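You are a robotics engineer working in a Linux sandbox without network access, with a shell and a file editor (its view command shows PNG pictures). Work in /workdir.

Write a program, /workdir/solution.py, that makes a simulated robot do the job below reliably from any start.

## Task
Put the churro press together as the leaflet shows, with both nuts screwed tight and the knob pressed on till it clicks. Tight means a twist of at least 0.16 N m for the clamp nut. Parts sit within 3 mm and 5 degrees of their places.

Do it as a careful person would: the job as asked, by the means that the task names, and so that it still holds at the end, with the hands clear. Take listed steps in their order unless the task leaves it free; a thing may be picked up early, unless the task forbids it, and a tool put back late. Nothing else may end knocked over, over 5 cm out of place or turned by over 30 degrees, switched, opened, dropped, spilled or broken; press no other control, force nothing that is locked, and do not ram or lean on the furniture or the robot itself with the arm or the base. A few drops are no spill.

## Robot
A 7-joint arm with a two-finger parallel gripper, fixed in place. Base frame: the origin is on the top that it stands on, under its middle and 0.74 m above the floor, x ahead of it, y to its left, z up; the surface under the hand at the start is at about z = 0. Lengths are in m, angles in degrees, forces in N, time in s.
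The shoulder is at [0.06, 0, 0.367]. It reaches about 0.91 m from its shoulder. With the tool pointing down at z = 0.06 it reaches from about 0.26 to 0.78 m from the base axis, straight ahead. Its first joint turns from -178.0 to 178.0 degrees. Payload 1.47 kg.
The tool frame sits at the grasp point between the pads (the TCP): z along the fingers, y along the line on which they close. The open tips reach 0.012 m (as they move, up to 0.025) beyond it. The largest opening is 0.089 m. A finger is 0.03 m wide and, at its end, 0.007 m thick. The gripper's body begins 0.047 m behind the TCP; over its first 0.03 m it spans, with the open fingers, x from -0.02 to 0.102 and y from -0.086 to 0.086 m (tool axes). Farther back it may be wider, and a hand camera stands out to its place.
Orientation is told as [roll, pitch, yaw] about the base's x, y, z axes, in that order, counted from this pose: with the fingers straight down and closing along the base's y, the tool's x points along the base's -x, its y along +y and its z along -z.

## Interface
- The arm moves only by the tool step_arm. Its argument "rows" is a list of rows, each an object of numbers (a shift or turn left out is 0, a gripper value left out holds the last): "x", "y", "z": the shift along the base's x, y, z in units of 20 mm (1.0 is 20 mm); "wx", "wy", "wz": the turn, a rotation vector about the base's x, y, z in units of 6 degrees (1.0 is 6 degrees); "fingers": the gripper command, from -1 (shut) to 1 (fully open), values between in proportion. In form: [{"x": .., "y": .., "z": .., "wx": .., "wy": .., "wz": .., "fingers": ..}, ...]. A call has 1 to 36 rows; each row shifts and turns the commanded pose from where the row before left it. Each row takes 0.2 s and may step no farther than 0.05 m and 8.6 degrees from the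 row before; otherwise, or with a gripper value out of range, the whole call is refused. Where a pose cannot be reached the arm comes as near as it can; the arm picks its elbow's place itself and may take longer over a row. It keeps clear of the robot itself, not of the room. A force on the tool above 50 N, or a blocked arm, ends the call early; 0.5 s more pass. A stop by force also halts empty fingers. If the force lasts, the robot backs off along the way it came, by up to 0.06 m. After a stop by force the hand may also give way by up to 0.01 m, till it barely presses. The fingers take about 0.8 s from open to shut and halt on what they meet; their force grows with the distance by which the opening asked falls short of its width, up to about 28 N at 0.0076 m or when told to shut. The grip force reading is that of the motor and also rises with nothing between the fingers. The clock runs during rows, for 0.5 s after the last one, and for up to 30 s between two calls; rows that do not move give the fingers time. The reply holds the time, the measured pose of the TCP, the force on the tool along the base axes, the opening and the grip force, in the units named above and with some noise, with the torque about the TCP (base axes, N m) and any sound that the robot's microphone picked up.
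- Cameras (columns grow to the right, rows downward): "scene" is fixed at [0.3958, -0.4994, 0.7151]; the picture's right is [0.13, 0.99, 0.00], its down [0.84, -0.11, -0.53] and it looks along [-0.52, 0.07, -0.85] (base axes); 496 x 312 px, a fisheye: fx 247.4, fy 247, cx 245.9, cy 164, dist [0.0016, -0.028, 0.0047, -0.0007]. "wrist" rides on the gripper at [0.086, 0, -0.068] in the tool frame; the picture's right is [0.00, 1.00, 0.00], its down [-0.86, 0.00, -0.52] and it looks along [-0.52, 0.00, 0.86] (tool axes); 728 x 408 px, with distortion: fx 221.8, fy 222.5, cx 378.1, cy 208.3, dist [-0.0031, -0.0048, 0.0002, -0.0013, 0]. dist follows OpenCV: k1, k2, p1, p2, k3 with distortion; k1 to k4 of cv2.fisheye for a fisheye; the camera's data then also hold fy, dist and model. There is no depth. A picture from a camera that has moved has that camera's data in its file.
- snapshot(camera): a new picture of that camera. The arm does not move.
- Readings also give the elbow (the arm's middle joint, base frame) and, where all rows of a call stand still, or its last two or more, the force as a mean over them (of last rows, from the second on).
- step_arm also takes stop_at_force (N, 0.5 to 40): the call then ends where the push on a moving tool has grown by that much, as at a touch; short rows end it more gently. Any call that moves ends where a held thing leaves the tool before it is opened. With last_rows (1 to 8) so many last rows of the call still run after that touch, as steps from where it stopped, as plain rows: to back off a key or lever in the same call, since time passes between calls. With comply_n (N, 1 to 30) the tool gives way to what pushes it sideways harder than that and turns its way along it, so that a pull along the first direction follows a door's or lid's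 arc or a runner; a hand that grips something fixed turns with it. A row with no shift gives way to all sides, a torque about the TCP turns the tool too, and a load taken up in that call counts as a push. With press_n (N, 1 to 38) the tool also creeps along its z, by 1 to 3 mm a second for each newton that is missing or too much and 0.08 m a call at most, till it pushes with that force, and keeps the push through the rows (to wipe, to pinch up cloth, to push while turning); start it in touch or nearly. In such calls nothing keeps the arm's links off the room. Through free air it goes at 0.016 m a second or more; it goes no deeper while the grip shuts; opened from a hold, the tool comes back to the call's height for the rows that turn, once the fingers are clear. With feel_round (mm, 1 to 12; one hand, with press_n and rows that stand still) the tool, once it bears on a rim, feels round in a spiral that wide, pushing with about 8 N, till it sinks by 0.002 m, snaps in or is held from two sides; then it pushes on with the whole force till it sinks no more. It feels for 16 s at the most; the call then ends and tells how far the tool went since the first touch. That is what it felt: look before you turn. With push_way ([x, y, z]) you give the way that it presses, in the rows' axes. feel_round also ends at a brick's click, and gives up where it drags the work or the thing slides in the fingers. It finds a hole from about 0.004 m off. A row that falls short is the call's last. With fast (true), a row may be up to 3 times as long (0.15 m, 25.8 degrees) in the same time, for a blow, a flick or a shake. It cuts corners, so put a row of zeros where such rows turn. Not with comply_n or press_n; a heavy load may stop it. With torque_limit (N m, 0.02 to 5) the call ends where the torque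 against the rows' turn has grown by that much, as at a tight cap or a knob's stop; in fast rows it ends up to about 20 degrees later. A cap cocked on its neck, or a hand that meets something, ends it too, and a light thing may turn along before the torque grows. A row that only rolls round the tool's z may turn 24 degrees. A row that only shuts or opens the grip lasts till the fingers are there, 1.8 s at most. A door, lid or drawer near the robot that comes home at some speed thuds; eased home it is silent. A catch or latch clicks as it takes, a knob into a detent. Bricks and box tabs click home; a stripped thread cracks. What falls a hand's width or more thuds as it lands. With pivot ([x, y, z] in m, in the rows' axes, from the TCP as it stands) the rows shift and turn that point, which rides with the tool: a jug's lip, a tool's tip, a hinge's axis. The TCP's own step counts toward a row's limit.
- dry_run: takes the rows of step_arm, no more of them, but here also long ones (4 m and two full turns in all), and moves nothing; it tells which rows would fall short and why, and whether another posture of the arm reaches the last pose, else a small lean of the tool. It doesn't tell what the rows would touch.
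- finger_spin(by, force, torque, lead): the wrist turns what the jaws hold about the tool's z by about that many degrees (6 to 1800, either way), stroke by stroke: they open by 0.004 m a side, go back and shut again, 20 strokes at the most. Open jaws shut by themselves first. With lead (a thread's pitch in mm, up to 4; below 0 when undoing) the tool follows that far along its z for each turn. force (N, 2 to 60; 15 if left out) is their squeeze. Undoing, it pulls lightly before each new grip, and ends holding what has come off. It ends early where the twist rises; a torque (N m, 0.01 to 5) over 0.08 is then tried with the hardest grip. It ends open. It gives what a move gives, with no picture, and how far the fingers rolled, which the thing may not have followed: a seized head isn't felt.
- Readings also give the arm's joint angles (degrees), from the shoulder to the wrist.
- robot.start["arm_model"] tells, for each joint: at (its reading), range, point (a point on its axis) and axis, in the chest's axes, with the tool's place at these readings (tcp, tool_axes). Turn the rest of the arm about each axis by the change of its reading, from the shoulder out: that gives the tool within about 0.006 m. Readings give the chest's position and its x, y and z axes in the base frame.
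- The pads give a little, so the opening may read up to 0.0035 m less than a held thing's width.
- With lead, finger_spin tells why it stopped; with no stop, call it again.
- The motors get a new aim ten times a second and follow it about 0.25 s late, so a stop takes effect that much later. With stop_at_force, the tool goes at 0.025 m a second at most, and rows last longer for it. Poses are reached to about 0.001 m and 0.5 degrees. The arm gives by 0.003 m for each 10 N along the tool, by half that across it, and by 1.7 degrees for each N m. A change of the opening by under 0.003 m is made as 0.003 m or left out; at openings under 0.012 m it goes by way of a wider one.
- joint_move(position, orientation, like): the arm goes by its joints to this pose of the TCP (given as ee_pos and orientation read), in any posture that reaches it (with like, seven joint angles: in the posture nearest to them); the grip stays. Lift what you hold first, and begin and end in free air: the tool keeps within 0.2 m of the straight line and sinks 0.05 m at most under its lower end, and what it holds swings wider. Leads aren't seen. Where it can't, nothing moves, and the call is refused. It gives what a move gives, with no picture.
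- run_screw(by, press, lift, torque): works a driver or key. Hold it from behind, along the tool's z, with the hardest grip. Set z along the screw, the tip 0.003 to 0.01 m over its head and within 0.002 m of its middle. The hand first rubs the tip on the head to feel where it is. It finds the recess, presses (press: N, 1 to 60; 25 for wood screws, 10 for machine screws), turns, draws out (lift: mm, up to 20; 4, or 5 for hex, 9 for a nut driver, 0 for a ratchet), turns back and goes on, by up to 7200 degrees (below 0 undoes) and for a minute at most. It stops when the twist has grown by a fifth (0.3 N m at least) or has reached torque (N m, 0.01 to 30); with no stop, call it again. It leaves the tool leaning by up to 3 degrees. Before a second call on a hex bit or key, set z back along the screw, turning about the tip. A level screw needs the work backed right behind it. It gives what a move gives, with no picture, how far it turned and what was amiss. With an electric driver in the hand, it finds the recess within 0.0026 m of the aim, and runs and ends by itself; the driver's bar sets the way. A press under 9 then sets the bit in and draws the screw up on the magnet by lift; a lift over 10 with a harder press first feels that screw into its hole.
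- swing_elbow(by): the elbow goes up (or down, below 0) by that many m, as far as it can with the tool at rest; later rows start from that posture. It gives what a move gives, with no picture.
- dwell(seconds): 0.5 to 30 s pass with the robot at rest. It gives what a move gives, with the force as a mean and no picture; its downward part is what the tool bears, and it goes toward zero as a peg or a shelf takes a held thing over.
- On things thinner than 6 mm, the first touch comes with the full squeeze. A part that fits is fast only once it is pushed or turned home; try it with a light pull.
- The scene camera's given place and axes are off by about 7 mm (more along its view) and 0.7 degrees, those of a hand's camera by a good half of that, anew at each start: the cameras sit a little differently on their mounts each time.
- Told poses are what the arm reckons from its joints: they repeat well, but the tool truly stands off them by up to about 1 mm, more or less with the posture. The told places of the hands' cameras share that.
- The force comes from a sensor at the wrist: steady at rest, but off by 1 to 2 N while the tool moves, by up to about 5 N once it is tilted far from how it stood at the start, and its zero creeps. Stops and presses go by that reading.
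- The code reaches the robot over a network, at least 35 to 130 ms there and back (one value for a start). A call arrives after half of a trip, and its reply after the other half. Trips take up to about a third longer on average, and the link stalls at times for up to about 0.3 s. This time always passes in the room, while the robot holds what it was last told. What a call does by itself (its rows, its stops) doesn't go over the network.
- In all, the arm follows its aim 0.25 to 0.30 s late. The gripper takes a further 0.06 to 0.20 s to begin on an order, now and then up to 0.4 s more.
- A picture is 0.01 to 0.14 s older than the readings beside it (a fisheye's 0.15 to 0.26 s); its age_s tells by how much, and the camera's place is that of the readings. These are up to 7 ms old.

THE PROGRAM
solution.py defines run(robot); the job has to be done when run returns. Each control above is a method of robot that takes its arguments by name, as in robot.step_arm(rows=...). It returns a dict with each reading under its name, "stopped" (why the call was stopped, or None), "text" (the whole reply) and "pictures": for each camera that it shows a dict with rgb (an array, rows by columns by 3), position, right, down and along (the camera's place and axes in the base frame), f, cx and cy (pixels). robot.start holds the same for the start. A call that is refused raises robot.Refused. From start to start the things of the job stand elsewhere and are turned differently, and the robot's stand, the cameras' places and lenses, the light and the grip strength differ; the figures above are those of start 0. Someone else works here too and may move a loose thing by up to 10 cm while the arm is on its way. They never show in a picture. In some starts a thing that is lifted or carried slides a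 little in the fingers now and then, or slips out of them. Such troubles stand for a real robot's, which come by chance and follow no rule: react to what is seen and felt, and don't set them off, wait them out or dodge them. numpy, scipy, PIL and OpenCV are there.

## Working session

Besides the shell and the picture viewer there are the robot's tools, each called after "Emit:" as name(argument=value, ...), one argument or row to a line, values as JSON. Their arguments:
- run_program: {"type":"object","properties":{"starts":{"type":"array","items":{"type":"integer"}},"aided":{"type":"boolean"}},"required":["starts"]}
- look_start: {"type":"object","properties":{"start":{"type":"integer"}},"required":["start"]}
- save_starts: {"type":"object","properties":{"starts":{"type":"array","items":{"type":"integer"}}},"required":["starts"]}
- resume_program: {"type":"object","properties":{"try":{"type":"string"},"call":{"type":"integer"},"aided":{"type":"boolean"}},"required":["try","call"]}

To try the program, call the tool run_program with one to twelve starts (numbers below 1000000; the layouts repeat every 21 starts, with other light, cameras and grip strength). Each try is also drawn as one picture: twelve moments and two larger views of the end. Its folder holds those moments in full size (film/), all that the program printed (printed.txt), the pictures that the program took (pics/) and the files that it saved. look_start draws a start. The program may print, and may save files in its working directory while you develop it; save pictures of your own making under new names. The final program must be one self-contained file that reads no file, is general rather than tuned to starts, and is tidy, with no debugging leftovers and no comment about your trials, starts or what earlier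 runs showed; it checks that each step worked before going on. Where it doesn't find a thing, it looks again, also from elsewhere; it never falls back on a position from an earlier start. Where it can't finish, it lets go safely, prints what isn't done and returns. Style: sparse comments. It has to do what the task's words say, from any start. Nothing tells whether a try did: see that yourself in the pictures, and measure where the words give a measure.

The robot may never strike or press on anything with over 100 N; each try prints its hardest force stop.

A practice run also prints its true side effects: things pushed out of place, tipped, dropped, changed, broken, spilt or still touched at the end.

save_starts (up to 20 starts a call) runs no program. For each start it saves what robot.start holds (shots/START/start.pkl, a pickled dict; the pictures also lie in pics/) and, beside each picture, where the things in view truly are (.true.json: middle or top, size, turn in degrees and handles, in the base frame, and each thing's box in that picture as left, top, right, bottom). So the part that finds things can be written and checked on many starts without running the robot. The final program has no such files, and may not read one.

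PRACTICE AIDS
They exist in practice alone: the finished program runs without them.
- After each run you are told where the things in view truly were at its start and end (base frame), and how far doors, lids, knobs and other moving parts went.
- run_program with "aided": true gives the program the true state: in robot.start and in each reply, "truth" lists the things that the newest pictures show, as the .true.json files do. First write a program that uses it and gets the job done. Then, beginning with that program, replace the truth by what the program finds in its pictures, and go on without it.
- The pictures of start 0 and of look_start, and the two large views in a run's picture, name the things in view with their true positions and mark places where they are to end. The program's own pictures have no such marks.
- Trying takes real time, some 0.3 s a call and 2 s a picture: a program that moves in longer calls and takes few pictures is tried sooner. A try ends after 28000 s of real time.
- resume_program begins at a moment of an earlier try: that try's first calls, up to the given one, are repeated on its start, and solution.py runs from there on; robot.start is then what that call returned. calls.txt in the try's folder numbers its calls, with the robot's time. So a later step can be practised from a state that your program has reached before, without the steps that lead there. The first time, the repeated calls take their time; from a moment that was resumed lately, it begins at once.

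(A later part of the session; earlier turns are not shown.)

```bash
cd /workdir; cat src/g_hand.py src/h_job.py
```

```text
# ---------------------------------------------------------------- fetching parts

SURVEY = [(-80, 0.33, 0), (-62, 0.38, 33), (-22, 0.38, 33), (0, 0.33, 0), (22, 0.38, 33), (62, 0.38, 33), (80, 0.33, 0)]
SURVEY_HEIGHT, SAFE_HEIGHT = 0.42, 0.38
EVERYTHING = ['stand'] + LOOSE[:-2] + ['rest'] + LOOSE[-2:]
SEAT_SPREAD = [0.003, 0.003, 0.004, 0.007, 0.007, 0.007]


class Lost(Failed):
    """A part is nowhere to be seen."""


class Fetcher:
    """Finds parts, takes them and keeps track of how they sit in the fingers."""

    def __init__(self, robot):
        self.arm, self.table = Arm(robot), Table()
        self.camera = Camera(inverse(self.arm.pose) @ told_pose(robot.start['pictures']['wrist']))
        self.name = self.grip = self.held = self.held_view = None

    @property
    def stand(self):
        return self.table.things['stand']

    def look(self):
        return View(self.arm.robot.snapshot(camera='wrist')['pictures']['wrist'], self.arm.opening, self.camera)

    def cross(self, poses):
        for first in range(0, len(poses), 14):
            batch = poses[first:first + 14]
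            if not self.arm.follow(batch, still=first + 14 >= len(poses)):
                if self.arm.bumped:
                    raise Failed('the arm met something on its way')
                self.arm.straighten()
                reached = np.argmin([np.linalg.norm(pose - self.arm.aim) for pose in batch])
                if not self.arm.follow(batch[reached:], still=1):
                    raise Failed('the arm did not get where it should')
            self.arm.straighten()

    def way_to(self, pose, lowest=0.0):
        """The poses across to above the pose, with a load as low as may be, and those down to it; or None."""
        arm, obstacles = self.arm, self.table.obstacles()
        load = placed(self.held, shape(self.name).spheres) if arm.holding else None
        legs = way(arm.aim, pose, arm.opening, obstacles, load, lowest)
        if legs is None:
            return None
        up, across, down = legs
        low = arm.holding and across and not lowest and kept_low(arm.aim, across, arm.opening, obstacles, load)
        return low if low and arm.can_follow(low, arm.opening) else up + across, down

    def descend(self, poses):
        if not self.arm.follow(poses, still=1, stop_at_force=6):
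            raise Failed('the arm met something on its way down')

    def go(self, pose, lowest=0.0):
        legs = self.way_to(pose, lowest)
        if legs is None:
            raise Failed('the arm has no clear way')
        self.cross(legs[0])
        self.descend(legs[1])

    def rise(self):
        """Takes the empty hand up above the work, points it down, opens it and brings the elbow up."""
        arm = self.arm
        arm.aim = arm.pose
        arm.lift(np.clip(SAFE_HEIGHT - arm.aim[2, 3], 0, 0.05), 0.012)
        azimuth, radius, height, _, _, roll = to_polar(arm.aim)
        top = within_reach([azimuth, radius, max(height, SAFE_HEIGHT), 0, 0, roll])
        if not arm.follow(sum(route(arm.aim, top, SAFE_HEIGHT), [])) and not arm.bumped:
            arm.repose(top)
        arm.grip(FULL_OPEN)
        arm.straighten()

    def survey(self, turn=0):
        views = []
        for azimuth, radius, lean in SURVEY[::1 if to_polar(self.arm.aim)[0] < 0 else -1]:
            pose = from_polar(np.radians(azimuth + turn), radius, SURVEY_HEIGHT, np.radians(lean), 0, np.radians(3 * turn))
            self.cross(sum(route(self.arm.aim, pose, SURVEY_HEIGHT, 0.38), []))
            views.append(self.look())
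        return views

    def get_bearings(self):
        arm = self.arm
        arm.grip(FULL_OPEN)
        arm.lift(max(0.0, SURVEY_HEIGHT - arm.aim[2, 3]), 0.04)
        arm.repose(from_polar(to_polar(arm.aim)[0], 0.35, SURVEY_HEIGHT))
        views = self.survey()
        self.camera.balance(views)
        self.table.find_room(views)
        if self.table.find(views, ['stand']):
            views += self.survey(turn=14)
            if self.table.find(views, ['stand']):
                raise Failed('the stand is not to be seen')
        self.table.find(views, EVERYTHING)
        views += self.views_of_stand()
        self.measure_stand(views, SEAT_SPREAD)
        self.table.find(views, EVERYTHING[1:])

    def views_of_stand(self):
        hands = [self.stand @ flat(0, 0, turn, 0.31) @ frame([0], DOWN) for turn in np.radians([50, 130, 230, 310])]
        hands = [hand for hand in hands if room(hand, self.arm.opening, self.table.obstacles()) > 0]
        views = []
        for hand in sorted(hands, key=lambda hand: to_polar(hand)[5]):
            self.go(hand)
            views.append(self.look())
        return views

    def measure_stand(self, views, seat_spread=None):
        if not views:
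            return
        edges = shape('stand').edges
        pose, _ = fit(views, edges[edges[:, 2] == BASE_TOP], self.stand, [0.01, 0.01, 0, 0, 0, 0.05],
                      reaches=(9, 6, 4), seat_spread=seat_spread)
        pose, _ = fit(views, edges, pose, [0.01, 0.01, 0.002, 0, 0, 0.05], reaches=(5, 3, 2, 1.5), seat_spread=seat_spread)
        self.table.things['stand'] = flat(*pose[:2, 3], heading(pose))

    def search(self, name):
        self.rise()
        for turn in (14, -14, 0):
            views = self.survey(turn)
            self.table.refresh(views)
            if self.table.find_again(views, name):
                return True
        return False

    def choose_grasp(self, name, missed):
        """The best grasp that the arm can reach; after a second miss, one unlike those that have missed."""
        choices = grasps(name, self.table.things[name], self.table.obstacles(but=name))
        choices.sort(key=lambda grasp: sum(np.linalg.norm(grasp.hand - hand) < 0.5 for hand in missed[1:]))
        for grasp in choices[:16]:
            opening = grasp.grip.width + grasp.grip.spare
            legs = way(self.arm.aim, backed(grasp.hand), opening, self.table.obstacles(), lowest=0.27)
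            if legs and self.arm.can_follow(sum(legs, []) + [grasp.hand], opening):
                return grasp, legs
        raise Failed(f'there is no room to take the {name}')

    def hover_over(self, name, missed):
        """Brings the open fingers over the part; gives the grasp, or None if it does not lie as expected."""
        arm, table = self.arm, self.table
        if name not in table.things and not self.search(name):
            raise Lost(f'the {name} is not to be seen')
        if arm.drift > 12:
            self.rise()
        planned_at = table.things[name]
        grasp, (up, across, down) = self.choose_grasp(name, missed)
        opening = grasp.grip.width + grasp.grip.spare
        self.cross(up + across)
        views = [self.look()]
        table.refresh(views)
        if gap(table.things[name], planned_at) > 0.015 or room(backed(grasp.hand), opening, table.obstacles()) < -0.01:
            return None
        arm.grip(opening)
        self.descend(down)
        views.append(self.look())
        pose = table.locate(views, name)
        if pose is not None:
            table.things[name] = pose
            hand = pose @ inverse(planned_at) @ grasp.hand
            alike = abs(tilt_of(pose) - tilt_of(planned_at)) < 0.1 and abs(wrap(yaw_of(pose) - yaw_of(planned_at))) < 0.5
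            if alike and room(hand, opening, table.obstacles(but=name)) > -0.008:
                return grasp._replace(hand=hand)
        arm.follow(down[::-1] + (up + across)[-1:])
        if pose is None:
            missed.append(grasp.hand)
            table.false_leads.append((name, frame(shape(name).middle(planned_at))))
            arm.grip(FULL_OPEN)
            table.find_again([views[-1], self.look()], name, planned_at[:2, 3], 0.25)
        return None

    def close_on(self, name, grasp):
        arm, grip = self.arm, grasp.grip
        arm.move(backed(grasp.hand, 0.045))
        arm.aim = arm.pose
        if arm.move(grasp.hand, 0.004, still=1, stop_at_force=4):
            arm.grip(grip.width - (0.004 if name == 'ring' else 0.012))
            view = self.look()
            pose = self.table.gripped(view, name, grasp) if abs(arm.opening - grip.width) < 0.004 else None
            if pose is not None:
                self.name, self.grip, self.held, self.held_view = name, grip, inverse(view.hand) @ pose, view
                del self.table.things[name]
                arm.holding = True
                self.lift_clear()
                return True
            arm.grip(grip.width + grip.spare)
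        arm.move(backed(grasp.hand))
        return False

    def lift_clear(self):
        arm, load = self.arm, placed(self.held, shape(self.name).spheres)
        low = raised(arm.aim, 0.022)
        shift = way_out(low, arm.opening, load, self.table.obstacles())
        poses = [low, shifted(low, shift), raised(shifted(low, shift), 0.023)]
        arm.follow([pose for a, b in zip([arm.aim] + poses, poses) for pose in between(a, b, 0.012)])

    def check_held(self):
        """Measures anew how the part sits in the fingers; True if it has slid."""
        view, edges = self.look(), shape(self.name).edges
        before = self.held_view.hand @ self.held
        if unmoved(self.held_view, view, edges, before):
            return False
        bias = inverse(fit_held(self.held_view, edges, before, STRAIGHT)[0]) @ before
        expected = view.hand @ self.held @ inverse(bias)
        pose, share = slid_to(view, edges, expected)
        held = inverse(view.hand) @ pose @ bias
        slid = share > 0.3 and abs(apply(held, edges[:, :3]) - apply(self.held, edges[:, :3])).max() > 0.001
        if slid:
            self.held, self.held_view = held, view
        return slid

    def let_go(self):
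        self.arm.holding = False
        self.arm.grip(self.grip.width + self.grip.spare)

    def spot_for_held(self, lowest):
        arm, opening = self.arm, self.grip.width + self.grip.spare
        for _, setting in settings(self.name, arm.aim @ self.held, arm.aim, self.grip.width)[:9:2]:
            for hand in islice(resting_places(self.name, self.held, setting, arm.aim, opening, self.table), 8):
                legs = self.way_to(raised(hand, 0.025), lowest)
                if legs and arm.can_follow(sum(legs, []) + [hand], arm.opening):
                    return hand, legs
        raise Failed(f'there is no room to put the {self.name} down')

    def set_down(self, lowest=0.0):
        """Puts the held part down at a free spot, as nearly upright as the hand can bring it."""
        arm, part = self.arm, shape(self.name)
        hand, (across, down) = self.spot_for_held(lowest)
        self.cross(across)
        if arm.follow(down, stop_at_force=4) and arm.move(raised(hand, 0.006), 0.003, stop_at_force=2):
            arm.move(raised(hand, -0.003), 0.0007, stop_at_force=1.5)
        pose = arm.pose @ self.held
        tilt = min(part.tilts, key=lambda tilt: abs(tilt - tilt_of(pose)))
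        yaw = yaw_of(pose) if upright(pose) else np.arctan2(pose[1, 2], pose[0, 2])
        self.table.things[self.name] = part.resting(part.middle(pose), yaw, tilt)
        self.let_go()
        arm.rest()
        arm.move(backed(arm.aim), 0.015)

    def take(self, name):
        missed = []
        for _ in range(12):
            grasp = self.hover_over(name, missed)
            if grasp is None:
                continue
            if not self.close_on(name, grasp):
                missed.append(grasp.hand)
            elif grasp.direct:
                return
            else:
                self.set_down()
        raise Failed(f'the {name} could not be taken')

# ---------------------------------------------------------------- putting the press together

Step = namedtuple('Step', 'name entry seat into')  # heights of the part's foot, and what it goes into or onto
STEPS = [Step('pan', 0.02, 0.0155, 'stand'), Step('plate', 0.245, 0.0755, 'stand'),
         Step('holder', 0.0875, 0.073, 'plate'), Step('nozzle', 0.089, 0.063, 'holder'),
         Step('ring', 0.117, 0.1, 'holder'), Step('barrel', 0.117, 0.108, 'holder'),
         Step('plunger', 0.218, 0.108, 'barrel'), Step('bar', 0.26, 0.218, 'plunger'),
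         Step('first nut', 0.245, 0.232, 'stand'), Step('second nut', 0.245, 0.232, 'stand'),
         Step('collar', 0.26, 0.232, 'plunger'), Step('knob', 0.26, 0.248, 'plunger')]
NUT_POSTS = {'first nut': -POST, 'second nut': POST}
HOLDER_RIM, THREAD_START, KNOB_CATCH = 0.117, 0.2405, 0.25
ON_PIN = {'first nut': THREAD_START, 'second nut': THREAD_START, 'knob': KNOB_CATCH}
NUT_TORQUE, THREAD_PITCH, SPIN = 0.25, 1.5, 600
TAPS = [np.zeros(2)] + [reach * np.array([np.cos(angle), np.sin(angle)]) for reach, angles in
                        ((0.0016, (0, 180, 60, 240, 120, 300)), (0.003, (0, 180, 45, 225, 135, 315, 90, 270)))
                        for angle in np.radians(angles)]


class Job(Fetcher):
    def place_of(self, step):
        """Where the part belongs, by the stand."""
        return self.stand @ frame([NUT_POSTS.get(step.name, 0), 0, step.seat])

    def aim_of(self, step):
        """Where the part has to enter, by what it goes into."""
        place = self.place_of(step)
        if step.into != 'stand':
            place[:2, 3] = self.table.fitted[step.into][:2, 3]
        return place

    def turn_for(self, step):
        """How to turn the held part at its place so that the hand has the most room."""
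        place, choices = self.place_of(step), []
        obstacles = self.table.wall + [c for thing in self.table.things.items() for c in columns_of(*thing)]
        for turn in np.radians(np.arange(0, 360, 180 if shape(step.name).long else 5)):
            hand = place @ flat(0, 0, turn) @ inverse(self.held)
            margin = min(room(raised(hand, up), self.grip.width + self.grip.spare, obstacles)
                         for up in np.arange(0, 0.28 - step.seat, 0.02))
            if margin > -0.01:
                choices.append((discomfort(hand, margin, roll=-75 * (step.name in NUT_POSTS)), turn))
        if not choices:
            raise Failed(f'there is no room to put the {step.name} in')
        return min(choices)[1]

    def foot(self):
        return (self.arm.pose @ self.held)[2, 3]

    def hand_at(self, place, foot):
        return frame([*place[:2, 3], foot], place[:3, :3]) @ inverse(self.held)

    def lower(self, place, entry, goal):
        """Lowers the held part at the place, slowly at the entry and the goal, till it meets something."""
        heights = [self.foot()]
        while heights[-1] > goal - 0.003:
            ahead = min(h for h in heights[-1] - np.array([entry, goal]) if h > -0.004)
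            heights.append(heights[-1] - np.clip(ahead - 0.002, 0.0008, 0.004))
        self.arm.follow([self.hand_at(place, z) for z in heights[1:]], stop_at_force=2.5)

    def has_slid(self):
        hidden = self.name == 'plunger' and self.foot() < 0.215
        return not hidden and self.check_held()

    def feel_round(self):
        self.arm.call('step_arm', rows=[{}] * 2, press_n=3, feel_round=3)
        self.arm.aim = self.arm.pose

    def insert(self, place, entry, goal):
        """Brings the part down to the goal height; where it stands on a rim, tries round about."""
        deep_enough = goal + (0.02 if self.name == 'plunger' else min(0.0025, (entry - goal) / 2))
        aim, taps = place, iter(TAPS[1:])
        for attempt in range(len(TAPS) - 1):
            self.lower(aim, entry, goal)
            slid = self.has_slid()
            if self.foot() < deep_enough:
                return
            if not slid and (self.foot() < entry - 0.0025 or attempt % 6 == 4):
                self.feel_round()
                self.has_slid()
            if self.foot() < entry - 0.0025:
                aim = frame((self.arm.pose @ self.held)[:2, 3], place[:3, :3])
            elif not slid:
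                aim = shifted(place, self.arm.aim[:3, :2] @ next(taps))
            self.arm.move(raised(self.arm.aim, 0.003), still=1)
            if self.name in NUT_POSTS and self.arm.reading['ft_force'][2] < -4:  # the thread holds it
                return
            self.arm.move(self.hand_at(aim, self.foot()))
        raise Failed(f'the {self.name} does not go in')

    def put_in(self, step):
        arm, name, turn = self.arm, step.name, flat(0, 0, self.turn_for(step))
        place = self.aim_of(step) @ turn
        self.go(self.hand_at(place, step.entry + 0.025))
        self.check_held()
        arm.move(self.hand_at(place, step.entry + 0.012), 0.004)
        arm.aim = arm.pose
        if name in ('nozzle', 'ring'):  # the fingers have no room in the holder
            self.lower(place, 1, HOLDER_RIM - apply(inverse(self.held), UP * tip_reach(arm.opening))[2])
        elif name == 'bar':
            self.insert(place, step.entry, POST_TOP + 0.008)
            self.insert(self.place_of(step) @ turn, POST_TOP, step.seat)
        else:
            self.insert(place, step.entry, ON_PIN.get(name, step.seat))
        self.finish(step)

    def finish(self, step):
        if step.name in NUT_POSTS:
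            return self.screw_down(step)
        if step.name == 'knob':
            self.press_on()
        self.arm.lift(0.0005)
        self.let_go()

    def is_down(self, step):
        """Whether the nut is seen nearer its seat than the start of the thread."""
        heights = [raised(self.aim_of(step), up) for up in np.arange(-0.002, 0.014, 0.0005)]
        return best_placed(self.look(), shape(step.name).edges, heights)[2, 3] < (step.seat + THREAD_START) / 2

    def screw_down(self, step):
        arm, turned = self.arm, 0
        arm.holding = False
        top, travel = arm.pose[:3, 3], max(self.foot() - step.seat, 0.0)
        for _ in range(7):
            arm.call('finger_spin', by=SPIN, force=15, torque=NUT_TORQUE, lead=THREAD_PITCH)
            arm.aim = arm.pose
            if 'rose to the torque' not in arm.reading['text']:
                turned += SPIN
            elif turned >= 3 * SPIN or self.is_down(step):
                return
            else:
                arm.call('finger_spin', by=-SPIN, force=25, lead=-THREAD_PITCH)
                arm.aim, turned = arm.pose, max(turned - SPIN, 0)
                self.let_go()
            sunk = min(turned / 360 * THREAD_PITCH / 1000, travel)
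            arm.move(frame(top - UP * sunk, about_z(heading(arm.aim)) @ DOWN))
        raise Failed(f'the {step.name} does not screw down')

    def press_on(self):
        for force in (16, 24, 34):
            self.arm.call('step_arm', rows=[{}] * 10, press_n=force)
            self.arm.aim = self.arm.pose
            if self.arm.clicked:
                return
        raise Failed('the knob does not click')

    def verify(self, step, view):
        """Whether the part sits at its place; notes exactly where."""
        part, place, fitted = shape(step.name), self.aim_of(step), self.table.fitted
        edges = ROD_END if step.name == 'plunger' else part.edges
        pose, share = fit([view], edges, best_placed(view, edges, around(place, 0.003)),
                          [0.0015, 0.0015, 0.0005, 0, 0, 0.03 * part.long])
        if share < 0.3 or gap(pose, place) > 0.004 or step.name == 'plunger' and contrast(view, edges, pose) < 5:
            return False
        fitted[step.name] = pose
        if step.name in ('bar', 'collar'):
            guess = best_placed(view, ROD_END, around(frame([*pose[:2, 3], fitted['plunger'][2, 3]]), 0.0016))
            rod, share = fit([view], ROD_END, guess, [0.001, 0.001, 0, 0, 0, 0])
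            fitted['plunger'][:2, 3] = (rod if share > 0.5 else pose)[:2, 3]
        return True

    def sits(self, step):
        """Draws back and looks whether the part sits at its place, if need be from a second side."""
        arm = self.arm
        arm.lift(0.02, 0.007)
        arm.grip(max(arm.opening, 0.06))
        rise = step.seat + 0.06 - self.foot()
        arm.move(raised(arm.aim, rise), 0.02, **({} if rise > 0 else {'stop_at_force': 3}))
        if self.verify(step, self.look()):
            return True
        arm.lift(max(0.0, 0.275 - arm.aim[2, 3]))
        arm.move(arm.aim @ flat(0, 0, -np.sign(arm.reading['joint angles'][6]) * 0.8), still=1)
        return self.verify(step, self.look())

    def regrip(self, step):
        """Closes the fingers anew where a nut or the knob sits on its pin; True if it is there."""
        arm = self.arm
        place = flat(*self.aim_of(step)[:2, 3], heading(arm.aim), (ON_PIN[step.name] + step.seat) / 2)
        hand = place @ hand_for(self.grip._replace(facing=0))
        self.let_go()
        arm.move(raised(hand, max(arm.aim[2, 3] - hand[2, 3], 0.003)), 0.004)
        if arm.move(hand, 0.004, still=1, stop_at_force=4):
            arm.grip(self.grip.width - 0.012)
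            if abs(arm.opening - self.grip.width) < 0.004:
                self.held, arm.holding = inverse(hand) @ place, True
                return True
            self.let_go()
        return False

    def put_away(self):
        """Draws the held part up from the press and puts it on the table, or else leaves it where it sticks."""
        arm = self.arm
        arm.aim = arm.pose
        clear = raised(arm.aim, max(0.0, 0.272 - self.foot()))
        if gap(arm.aim, self.stand) > 0.1 or arm.move(clear, 0.005, stop_at_force=6):
            self.set_down(lowest=0.3)
        else:
            self.let_go()

    def follow_stand(self):
        before, fitted = self.stand, self.table.fitted
        self.rise()
        self.measure_stand(self.views_of_stand())
        for name in fitted:
            fitted[name] = self.stand @ inverse(before) @ fitted[name]

    def mend(self, step):
        """Gets over a slip or a setback; True if the part then sits at its place."""
        arm = self.arm
        arm.rest(1)
        if arm.holding:
            self.put_away()
        if step.name in self.table.things:
            self.follow_stand()
            return False
        if self.name != step.name or gap(arm.pose @ self.held, self.place_of(step)) > 0.01:
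            return False
        if step.name in ON_PIN:
            if not self.regrip(step):
                return False
            self.finish(step)
        return self.sits(step)

    def fit_part(self, step):
        trouble = None
        for _ in range(7):
            try:
                if trouble and self.mend(step):
                    return
                self.take(step.name)
                self.put_in(step)
                if self.sits(step):
                    return
                if not self.search(step.name):
                    print(f'The {step.name} was felt to go in and lies nowhere else, but is not seen at its place.')
                    self.table.fitted[step.name] = self.aim_of(step)
                    return
                trouble = Failed(f'the {step.name} does not stay at its place')
            except Lost:
                raise
            except Failed as failure:
                trouble = failure
        raise trouble

    def leave(self):
        """Ends with the hand empty and clear of the work."""
        with suppress(Failed):
            if self.arm.holding:
                self.put_away()
        with suppress(Failed):
            if self.arm.holding:
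                self.arm.move(raised(self.arm.aim, -self.foot()), 0.004, stop_at_force=2.5)
                self.let_go()
        with suppress(Failed):
            self.rise()


def run(robot):
    job, steps = Job(robot), list(STEPS)
    try:
        job.get_bearings()
        while steps:
            job.fit_part(steps[0])
            del steps[0]
        print('The churro press is put together.')
    except Failed as failure:
        print(f'Stopped: {failure}. Not fitted: {", ".join(step.name for step in steps)}.')
    job.leave()
```

```bash
cd /workdir; cat src/d_vision.py src/e_table.py
```

```text
# ---------------------------------------------------------------- seeing

HUES = {'wood': (0.28, -0.32), 'grey': (0.0, 0.0), 'teal': (-0.26, 0.02), 'blue': (-0.2, 0.42), 'olive': (0.04, -0.4),
        'green': (-0.35, -0.42), 'red': (0.7, -0.14), 'yellow': (0.2, -0.92)}  # log(R/G), log(B/G)
CELL = 0.002


class Camera:
    """The wrist camera: its told seat on the hand, the error of that, and its colour cast."""

    def __init__(self, seat):
        self.seat = seat
        self.error = np.eye(4)
        self.cast = np.zeros(2)

    def balance(self, views):
        hues = np.vstack([view.hues[view.steep & (view.open_view > 0)][::7] for view in views]) - HUES['wood']
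        for reach in (0.2, 0.15, 0.12):
            self.cast = np.median(hues[np.linalg.norm(hues - self.cast, axis=1) < reach], axis=0)


def told_pose(picture):
    axes = Rotation.from_matrix(np.array([picture[k] for k in ('right', 'down', 'along')]).T)
    return frame(picture['position'], axes.as_matrix())


class View:
    def __init__(self, picture, opening, camera):
        self.camera, self.told = camera, told_pose(picture)
        self.hand = self.told @ inverse(camera.seat)
        self.lens = np.array([[picture['f'], 0, picture['cx']], [0, picture['fy'], picture['cy']], [0, 0, 1]])
        self.size = picture['rgb'].shape[1::-1]
        maps = cv2.initUndistortRectifyMap(self.lens, np.array(picture['dist'], float), None, self.lens,
                                           self.size, cv2.CV_32FC1)
        self.rgb = cv2.remap(np.asarray(picture['rgb'], np.uint8), *maps, cv2.INTER_CUBIC,
                             borderMode=cv2.BORDER_REPLICATE)
        self.open_view = np.zeros(self.size[::-1], np.uint8)
        self.open_view[3:-32, 3:-3] = 1
        fingers = finger_spheres(round(opening, 3))
        for side in (-1, 1):
            for section in range(6):
                spheres = fingers[fingers[:, 1] * side > 0][4 * section:4 * section + 8]
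                self.hide(apply(self.hand, box_points(spheres)))

    @property
    def pose(self):
        return self.told @ self.camera.error

    def project(self, points, pose=None):
        pose = self.pose if pose is None else pose
        local = (points - pose[:3, 3]) @ pose[:3, :3] @ self.lens.T
        return local[..., :2] / np.maximum(local[..., 2:], 0.01)

    def hide(self, points, mask=None):
        """Marks the hull of these points as not to be looked at."""
        hull = cv2.convexHull(self.project(points).clip(-9000, 9000).astype(np.int32))
        cv2.fillConvexPoly(self.open_view if mask is None else mask, hull, 0)

    def shows(self, pixels):
        x, y = np.moveaxis(pixels.round().clip(0, np.array(self.size) - 1).astype(int), -1, 0)
        return self.open_view[y, x] > 0

    @cached_property
    def steep(self):
        """Where the picture looks down steeply enough to tell places on the table."""
        pixels = np.dstack(np.meshgrid(np.arange(self.size[0]), np.arange(self.size[1]), [1]))
        rays = pixels @ (self.told[:3, :3] @ inverse(self.lens)).T
        return rays[..., 2] < -np.clip(self.told[2, 3] / 0.9, 0.25, 0.53) * np.linalg.norm(rays, axis=2)

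    @cached_property
    def lab(self):
        return cv2.cvtColor(self.rgb.astype(np.float32) / 255, cv2.COLOR_RGB2Lab)

    @cached_property
    def log_rgb(self):
        return np.log(cv2.GaussianBlur(self.rgb.astype(np.float32), (0, 0), 0.7) + 8)

    @property
    def hues(self):
        return self.log_rgb[..., ::2] - self.log_rgb[..., 1:2]

    @cached_property
    def colours(self):
        """For each colour a map of where it shows."""
        rgb = self.log_rgb
        red, blue = np.moveaxis(self.hues - np.float32(self.camera.cast), 2, 0)
        nearest = np.argmin([(red - r) ** 2 + (blue - b) ** 2 for r, b in HUES.values()], axis=0)
        maps = {name: nearest == i for i, name in enumerate(HUES)}
        wood = (maps['wood'] & (self.open_view > 0)).astype(np.float32)
        light = rgb[..., 1]
        around = cv2.blur(light * wood, (81, 81)) + 0.01 * (light * wood).sum() / (wood.sum() + 1)
        light = light - around / (cv2.blur(wood, (81, 81)) + 0.01)
        maps['dark'], maps['pale'] = maps['grey'] & (light < 0.1), maps['grey'] & (light > 0.1)
        maps['yellow'] |= (self.rgb[..., 1] > 235) & (blue < -0.06)
        maps['bright line'] = (cv2.morphologyEx(rgb[..., 2], cv2.MORPH_TOPHAT, np.ones((9, 9))) / 0.5).clip(0, 1)
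        return {name: (255 * m).astype(np.uint8) for name, m in maps.items()}


def box_points(spheres):
    corners = np.array([[x, y, z] for x in (-1, 1) for y in (-1, 1) for z in (-1, 1)])
    return (spheres[:, None, :3] + corners * spheres[:, None, 3:]).reshape(-1, 3)


class Map:
    """A square of the table seen from straight above, put together from views."""

    def __init__(self, views, middle, reach, blind=()):
        self.views, self.count = views, int(2 * reach / CELL)
        self.corner = np.array(middle[:2]) - reach
        self.grid = self.corner + CELL * np.dstack(np.meshgrid(*[np.arange(self.count)] * 2))
        self.masks = [view.open_view * view.steep for view in views]
        for view, mask in zip(views, self.masks):
            for points in blind:
                if (((points - view.pose[:3, 3]) @ view.pose[:3, 2]) > 0.02).all():
                    view.hide(points, mask)

    def layer(self, colour, level, only=None):
        """How much of the colour lies at that height, and by how many views each cell is seen."""
        sums = np.zeros((self.count, self.count, 2), np.float32)
        plane = np.array([[CELL, 0, self.corner[0]], [0, CELL, self.corner[1]], [0, 0, level], [0, 0, 1]])
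        for view, mask in zip(self.views, self.masks):
            if only in (None, view):
                sums += cv2.warpPerspective(np.dstack([view.colours[colour] * mask, 255 * mask]),
                                            view.lens @ (inverse(view.pose) @ plane)[:3], (self.count, self.count),
                                            flags=cv2.INTER_LINEAR | cv2.WARP_INVERSE_MAP)
        return sums[..., 0] / np.maximum(sums[..., 1], 1), sums[..., 1] / 255

    def covers(self, name, pose):
        """The share of the part's outline that would be in view."""
        part = shape(name)
        cells = (apply(pose, part.edges[:, :3])[None, :, :2] - self.corner) / CELL
        return (sample(self.layer(part.colour, part.level)[1], cells) > 0.5).mean()

    def find(self, name, allowed=None):
        """The best match of the part's colour and shape: its score, up to 1, and its pose."""
        part = shape(name)
        colour, seen = self.layer(part.colour, part.level)
        seen = seen.clip(0, 1)
        span = int((np.hypot(*part.half) + 0.014) / CELL)
        offsets = CELL * np.dstack(np.meshgrid(*[np.arange(-span, span + 1)] * 2))
        free = 1 if allowed is None else allowed(self.grid)
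        best = (0.0, flat(*self.corner))
        for yaw in np.radians(np.arange(0, 180, 4) if shape(name).long else [0]):
            depth = outside(offsets, column(flat(0, 0, yaw), part.half, 0, part.corner))
            if part.hole:
                depth = np.maximum(depth, part.hole - np.hypot(offsets[..., 0], offsets[..., 1]))
            inner, outer = np.float32(depth < 0), np.float32((depth > 0.003) & (depth < 0.014))
            inner, outer = inner / inner.sum(), outer / outer.sum()
            score = free * correlate((colour - 0.5) * seen, inner - outer)
            cell = np.unravel_index(score.argmax(), score.shape)
            if score[cell] > best[0]:
                best = (float(score[cell]), flat(*self.grid[cell], yaw))
        return best

    def study(self, name, allowed):
        """The way of lying whose outline best matches the part's colour in each view: its score and pose."""
        part, middle, level = shape(name), self.corner + CELL * self.count / 2, 0.015
        layers = [(view.pose[:3, 3], *self.layer(part.flank, level, view)) for view in self.views]
        layers = [(eye, colour * seen, seen) for eye, colour, seen in layers if seen.mean() > 0.3]
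        free, best = allowed(self.grid), (0.0, flat(*middle))
        for tilt in part.tilts:
            for yaw in np.radians(np.arange(0, 360, 5) if 0 < tilt < 3 else [0]):
                common, either = np.zeros((2, self.count, self.count))
                for eye, colour, seen in layers:
                    inner = shadow(part, part.resting(middle, yaw, tilt), eye, level)
                    rim = cv2.dilate(inner, np.ones((11, 11))) - inner
                    common += correlate(colour, inner)
                    either += correlate(0.8 * seen + 0.2, inner) + correlate(colour, rim)
                score = free * common / (either + 1)
                cell = np.unravel_index(score.argmax(), score.shape)
                if score[cell] > best[0]:
                    best = (float(score[cell]), part.resting(self.grid[cell], yaw, tilt))
        return best


def correlate(image, kernel):
    return cv2.filter2D(image, -1, kernel, borderType=cv2.BORDER_CONSTANT)


def shadow(part, pose, eye, level):
    """The map cells round the part's middle that it covers at that height, seen from the eye."""
    hulls = [apply(pose, hull) - eye for hull in part.hulls]
    hulls = [(eye + hull * (level - eye[2]) / hull[:, 2:] - part.middle(pose))[:, :2] / CELL for hull in hulls]
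    span = int(min(abs(np.vstack(hulls)).max(), 60)) + 6
    fine = np.zeros((8 * span + 4, 8 * span + 4), np.float32)
    for hull in hulls:
        cv2.fillConvexPoly(fine, cv2.convexHull(np.int32(4 * (hull + span) + 2)), 1.0)
    return cv2.resize(fine, None, fx=0.25, fy=0.25, interpolation=cv2.INTER_AREA)


def outside(points, obstacle):
    """Signed level distance of points from an obstacle."""
    x, y, yaw, half_x, half_y, corner = obstacle[:6]
    local = abs((points - [x, y]) @ about_z(yaw)[:2, :2]) - [half_x, half_y]
    return np.linalg.norm(local.clip(0), axis=-1) + local.max(axis=-1).clip(None, 0) - corner


def twist(values):
    return frame(values[:3], rotation(values[3:6]))


def trace(view, edges, pose):
    """The model's visible edge points, their pixels and their normals in the picture."""
    points, normals = apply(pose, edges[:, :3]), edges[:, 3:6] @ pose[:3, :3].T
    pixels = view.project(points)
    along = view.project(points + 1e-4 * np.cross(pose[:3, 2], normals)) - pixels
    across = along[:, ::-1] * [1, -1] / (np.linalg.norm(along, axis=1, keepdims=True) + 1e-12)
    facing = ((view.pose[:3, 3] - points) * normals).sum(axis=1)
    keep = (facing * edges[:, 6] >= 0) & view.shows(pixels)
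    return edges[keep, :3], pixels[keep], across[keep]


def sample(image, pixels):
    pixels = pixels.astype(np.float32)
    return cv2.remap(image, pixels[..., 0], pixels[..., 1], cv2.INTER_CUBIC, borderMode=cv2.BORDER_REPLICATE)


def nearest_edges(view, pixels, across, reach):
    """How far along each normal the picture has an edge, and how strong that is."""
    steps = np.arange(-reach - 2, reach + 2.01, 0.25)
    lines = pixels[:, None] + across[:, None] * steps[:, None]
    along = (across[:, ::-1] * [1, -1])[:, None]
    profile = np.mean([sample(view.lab, lines + side * along) for side in (-0.8, 0, 0.8)], axis=0)
    slope = 4 * np.linalg.norm(gaussian_filter1d(profile, 2, axis=1, order=1), axis=2)
    before, middle, after = slope[:, :-2], slope[:, 1:-1], slope[:, 2:]
    peaks = (middle >= before) & (middle > after) & (abs(steps[1:-1]) <= reach)
    best = np.arange(len(pixels)), (peaks * middle * np.exp(-(steps[1:-1] / reach) ** 2)).argmax(axis=1)
    fine = 0.125 * (before - after)[best] / np.minimum((before - 2 * middle + after)[best], -1e-9)
    darkness = (18 / (profile[..., 0].mean(axis=1).clip(0) + 1)).clip(1, 2.5)
    return steps[1:-1][best[1]] + fine * peaks[best], (middle * peaks)[best] * darkness


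def contrast(view, edges, pose):
    """How strongly most of these edges show."""
    _, pixels, across = trace(view, edges, pose)
    return np.median(nearest_edges(view, pixels, across, 1.5)[1]) if len(pixels) else 0.0


def unmoved(before, after, edges, pose):
    """Whether the edges of a held part lie in the later view where they lay in the earlier."""
    _, pixels, across = trace(before, edges, pose)
    (first, strength), (second, _) = (nearest_edges(view, pixels, across, 2) for view in (before, after))
    same = abs(first - second) < 0.6
    sets = [(strength > 3) & (abs(across[:, axis]) > 0.7) for axis in (0, 1)]
    return all(same[chosen].mean() > 0.6 for chosen in sets if chosen.any())


def best_placed(view, edges, poses):
    """Of these poses, which lie near one another, the one that puts the model on the strongest edges."""
    middle = poses[len(poses) // 2]
    points, _, across = trace(view, edges, middle)
    if len(points) < 8:
        return middle
    pixels = view.project(np.array([apply(pose, points) for pose in poses]))
    step = sample(view.lab, pixels + 0.7 * across) - sample(view.lab, pixels - 0.7 * across)
    return poses[np.sqrt(np.linalg.norm(step, axis=-1)).mean(axis=1).argmax()]


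def around(pose, reach):
    line = np.linspace(-reach, reach, 2 * int(reach / 0.0008) + 1)
    return [shifted(pose, [x, y]) for x in line for y in line]


def fit(views, edges, pose, spread, basis=None, reaches=(3, 2, 1.5), seat_spread=None):
    """Lays the model's edges on those in the views, moving it within the spread of each axis of the basis.

    With seat_spread the camera's seat is corrected too. Returns the pose and the share of edges that match.
    """
    camera = views[0].camera
    basis = pose if basis is None else basis
    local, seat = inverse(basis) @ pose, camera.error
    spread = np.r_[spread, np.zeros(6) if seat_spread is None else seat_spread]
    free = np.flatnonzero(spread)

    def unpack(x):
        values = np.zeros(12)
        values[free] = x * spread[free]
        return basis @ twist(values[:6]) @ local, seat @ twist(values[6:])

    def misses(x):
        model, error = unpack(x)
        return np.concatenate([((view.project(apply(model, points), view.told @ error) - found) * across).sum(axis=1)
                               for view, points, found, across in matches])

    x = np.zeros(len(free))
    for reach in reaches:
        matches, tried = [], 0
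        for view in views:
            points, pixels, across = trace(view, edges, pose)
            if len(points):
                offset, strength = nearest_edges(view, pixels, across, reach)
                good = strength > 1.5
                matches.append((view, points[good], (pixels + across * offset[:, None])[good], across[good]))
                tried += len(points)
        if tried < 12:
            return pose, 0.0
        slopes = np.array([misses(x + step) - misses(x) for step in 0.01 * np.eye(len(x))]).T / 0.01
        for scale in (reach, reach / 2, reach / 4, reach / 4):
            miss = misses(x)
            weighted = slopes.T / (1 + (miss / scale) ** 2)
            x = x - np.linalg.solve(weighted @ slopes + np.eye(len(x)), weighted @ miss + x)
        pose, camera.error = unpack(x)
    return pose, (abs(misses(x)) < 0.7).sum() / tried


STRAIGHT, ASKEW = [0.0004, 0.0003, 0.003, 0.003, 0.005, 0.005], [0.003, 0.0005, 0.003, 0.005, 0.08, 0.01]


def fit_held(view, edges, pose, spread):
    return fit([view], edges, pose, spread, view.hand @ frame([0, 0, 0.015]))


def slid_to(view, edges, pose):
    """Where a held part has slid: straight down between the pads, unless another way fits clearly better."""
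    pads = view.hand @ frame([0, 0, 0.015])

    def best(xs, zs, tilts, spread):
        poses = [pads @ frame([x, 0, z], rotation([0, tilt, 0])) @ inverse(pads) @ pose
                 for x, z, tilt in product(xs, zs, np.radians(tilts))]
        return fit_held(view, edges, best_placed(view, edges, poses), spread)

    straight = best([0], np.arange(-0.004, 0.012, 0.0005), [0], STRAIGHT)
    askew = best(np.linspace(-0.008, 0.008, 17), np.linspace(-0.006, 0.01, 17), np.linspace(-12, 12, 9), ASKEW)
    return askew if askew[1] > straight[1] + 0.15 else straight

# ---------------------------------------------------------------- what lies where

LOOSE = ['pan', 'bar', 'plate', 'holder', 'nozzle', 'knob', 'ring', 'collar', 'barrel', 'plunger',
         'first nut', 'second nut']
LEAFLET_DEPTH, LEAFLET_TOP, LEAFLET_LEAN = 0.193, 0.265, 0.15
IN_REST = 0.004  # how high the nozzle hangs in its rest
SURE = {'barrel': 0.2, 'rest': 0.12}  # thin rims give low scores
MOUNT_CORNERS = np.array([[x, y, z] for x in (-0.14, 0.14) for y in (-0.13, 0.21) for z in (0.07, 0.1)])


def sure(name):
    return SURE.get(name, 0.42)


def columns_of(name, pose):
    if name == 'leaflet':
        return [column(pose, (0.217, (LEAFLET_DEPTH - back) / 2), LEAFLET_TOP * min(1, (back + 0.02) / LEAFLET_LEAN),
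                       at=(0, (LEAFLET_DEPTH + back) / 2)) for back in np.arange(0, LEAFLET_LEAN, 0.02)]
    if upright(pose):
        return [column(pose, solid.half, pose[2, 3] + solid.top, solid.corner, (solid.at, 0))
                for solid in sorted(shape(name).solids, reverse=True)]
    level = flat(0, 0, yaw_of(pose))
    hulls = [apply(inverse(level) @ pose, hull) for hull in shape(name).hulls]
    return [column(level, np.ptp(hull[:, :2], axis=0) / 2, hull[:, 2].max(), at=hull[:, :2].mean(axis=0))
            for hull in hulls]


def near(pose, reach):
    return lambda points: np.linalg.norm(points - pose[:2, 3], axis=-1) < reach


def turned_like(name, pose, other):
    """The same place of an upright part, turned as nearly like the other pose as its shape allows."""
    turn = wrap(2 * (yaw_of(pose) - yaw_of(other))) / 2 * shape(name).long
    return flat(*pose[:2, 3], yaw_of(other) + turn, other[2, 3] * upright(other))


class Table:
    """The table top, the wall behind it and the things that stand on it."""

    def __init__(self):
        self.top = None
        self.wall = []
        self.things = {}
        self.fitted = {}
        self.false_leads = []

    def obstacles(self, but=None):
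        columns = self.wall
        for name, pose in {**self.things, **self.fitted}.items():
            if name != but:
                columns = columns + columns_of(name, pose)
        return columns

    def map(self, views, middle, reach):
        blind = [MOUNT_CORNERS]
        if 'leaflet' in self.things:
            corners = [[x, y, z] for x in (-0.215, 0.215)
                       for y, z in ((-0.004, 0), (LEAFLET_DEPTH, 0), (LEAFLET_LEAN, LEAFLET_TOP + 0.008))]
            blind.append(apply(self.things['leaflet'], corners))
        blind += [apply(pose, hull) for name, pose in self.fitted.items() for hull in shape(name).hulls]
        return Map(views, middle, reach, blind)

    def room_for(self, name):
        """Tells for points whether the part's middle could be there."""
        def allowed(points):
            free = outside(points, self.top) < -0.01
            for other, pose in self.things.items():
                if other != name and {name, other} != {'rest', 'nozzle'}:
                    free &= outside(points, columns_of(other, pose)[0]) > 0.6 * shape(name).half[1]
            for foot in (pillar(flat(0, 0), 0.125, 0), column(flat(0, 0.04), (0.12, 0.15), 0)):
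                free &= outside(points, foot) > 0.01
            return free & (sum(near(spot, 0.03)(points) for other, spot in self.false_leads if other == name) < 3)
        return allowed

    def find_room(self, views):
        whole = Map(views, (0.45, 0), 0.95)
        share, seen = whole.layer('wood', 0)
        wood = cv2.morphologyEx(np.uint8(share > 0.55), cv2.MORPH_OPEN, np.ones((11, 11)))
        _, labels, stats, _ = cv2.connectedComponentsWithStats(wood)
        if len(stats) < 2:
            raise Failed('the table is not in view')
        points = whole.grid[labels == 1 + stats[1:, cv2.CC_STAT_AREA].argmax()]
        middle, size, degrees = cv2.minAreaRect(np.float32(points))
        top = flat(*middle, np.radians(degrees))
        self.top = column(top, np.array(size) / 2, 0)

        # The leaflet leans at one side of the table, with the wall behind it.
        pale = whole.layer('pale', 0)[0] * (outside(whole.grid, self.top) < -0.02)
        patch = cv2.blur(np.float32(pale), (61, 61))
        spot = apply(inverse(top), [*whole.grid[np.unravel_index(patch.argmax(), patch.shape)], 0])
        across = int(size[1] < size[0])
        back = top @ flat(0, 0, across * np.pi / 2 + (spot[across] < 0) * np.pi) @ flat(size[across] / 2, 0, -np.pi / 2)
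        self.wall = [column(back, (2, 0.5), 2, at=(0, 0.495))]
        along = np.linspace(-0.206, 0.206, 41)
        probes = np.array([[x, y, 0] for y in (0.008, -0.008) for x in along]
                          + [[x, 0.006, 0] for x in np.r_[0.215:0.28:0.01, -0.215:-0.28:-0.01]])
        signs = np.r_[np.ones(41), -np.ones(len(probes) - 41)]
        covered = (0.5 - share) * seen.clip(0, 1)
        spot_x = apply(inverse(back) @ top, spot)[0]
        choices = [back @ flat(spot_x + x, y - LEAFLET_DEPTH, turn) for x in np.arange(-0.26, 0.26, 0.005)
                   for y in np.arange(-0.06, 0.03, 0.005) for turn in np.radians(np.arange(-4, 4.1, 2))]
        cells = (np.array([apply(pose, probes)[:, :2] for pose in choices]) - whole.corner) / CELL
        self.things['leaflet'] = choices[(sample(covered, cells) @ signs).argmax()]

    def find(self, views, names, middle=(0.42, 0), reach=0.85):
        """Looks for these things afresh; gives the names of those that it did not find."""
        area, missing = self.map(views, middle, reach), []
        for name in names:
            self.things.pop(name, None)
        for name in names:
            score, pose = area.find(name, self.room_for(name))
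            if score > sure(name):
                self.things[name] = pose
            else:
                missing.append(name)
        return missing

    def toppled(self, views, name, spot):
        """How well the part matches at the spot, and its pose if it lies toppled there."""
        part, allowed = shape(name), self.room_for(name)
        close = near(frame(spot), 0.03 + part.height / 2)
        score, pose = self.map(views, spot, 0.045 + part.height).study(name, lambda at: close(at) & allowed(at))
        return score, None if upright(pose) or score < 0.52 else pose

    def find_again(self, views, name, middle=(0.42, 0), reach=0.85):
        """Looks for a part that has moved and may have toppled; True if it is found."""
        missing = self.find(views, [name], middle, reach)
        if len(shape(name).tilts) > 1 and (missing or shape(name).height > 0.1):
            area, results = self.map(views, middle, reach), []
            patches = area.layer(shape(name).flank, 0.015)[0] * self.room_for(name)(area.grid)
            patches = cv2.GaussianBlur(patches, (0, 0), 0.6 * shape(name).half[0] / CELL)
            while len(results) < 5 and patches.max() > 0.3:
                spot = area.grid[np.unravel_index(patches.argmax(), patches.shape)]
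                patches[near(frame(spot), 0.06)(area.grid)] = 0
                results.append(self.toppled(views, name, spot))
            pose = max(results, key=lambda result: result[0], default=(0, None))[1]
            if pose is not None:
                self.things[name] = pose
        return name in self.things

    def refresh(self, views):
        """Follows the upright loose things that these views show."""
        for name in LOOSE:
            pose = self.things.get(name)
            if pose is None or not upright(pose) or min(gap(view.hand, pose) for view in views) > 0.3:
                continue
            area = self.map(views, pose[:2, 3], 0.14 + shape(name).half[0])
            if area.covers(name, pose) > 0.85:
                here, there = area.find(name, near(pose, 0.012)), area.find(name, self.room_for(name))
                score, found = there if there[0] > here[0] + 0.2 else here
                if score > 1.2 * sure(name):
                    self.things[name] = turned_like(name, found, pose)

    def locate_upright(self, view, name):
        part, pose = shape(name), self.things[name]
        pose = pose if upright(pose) else flat(*part.middle(pose)[:2], yaw_of(pose))
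        score, found = self.map([view], pose[:2, 3], 0.04 + part.half[0]).find(name, near(pose, 0.02))
        if score < sure(name):
            return None, 0.0
        fits = []
        for guess in (pose, turned_like(name, found, pose)):
            guess = best_placed(view, part.edges, around(guess, 0.008))
            if name == 'nozzle':
                lifted = fit([view], part.edges, guess, [0.005, 0.005, 0.005, 0, 0, 0], reaches=(4, 3, 2))[0]
                guess = flat(*lifted[:2, 3], heading(pose), IN_REST * (lifted[2, 3] > IN_REST / 2))
            fits.append(fit([view], part.edges, guess, [0.005, 0.005, 0, 0, 0, 0.06 * part.long], reaches=(4, 3, 2, 1.5)))
        return max(fits, key=lambda result: result[1])

    def locate(self, views, name):
        """The exact pose of a thing from close by, or None if it is not about where it was."""
        part, before = shape(name), self.things[name]
        pose, share = self.locate_upright(views[-1], name)
        if share < (0.65 if upright(before) and name != 'knob' else 0.88) and len(part.tilts) > 1:
            lying = self.toppled(views, name, part.middle(before)[:2])[1]
            if lying is not None:
                return part.resting(part.middle(lying), yaw_of(before), np.pi) if tilt_of(lying) > 3 else lying
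        if share < 0.35:
            return None
        if name == 'pan' and contrast(views[-1], PAN_MOUTH, pose) < 3.5:
            return part.resting(pose[:2, 3], yaw_of(pose), np.pi)
        return pose

    def gripped(self, view, name, grasp):
        """The pose of a part that the fingers have closed on and centred; None for a long one not seen there."""
        closing = grasp.hand[:3, 1]
        pose = shifted(self.things[name], closing * (closing @ (view.hand[:3, 3] - grasp.hand[:3, 3])))
        if not upright(pose):
            return pose
        found, share = fit([view], shape(name).edges, pose, [0.0004, 0.002, 0.0015, 0, 0, 0.03 * shape(name).long],
                           flat(*pose[:2, 3], yaw_of(grasp.hand)), reaches=(4, 3, 2, 1.5))
        return found if share > 0.3 else None if shape(name).long else pose
```

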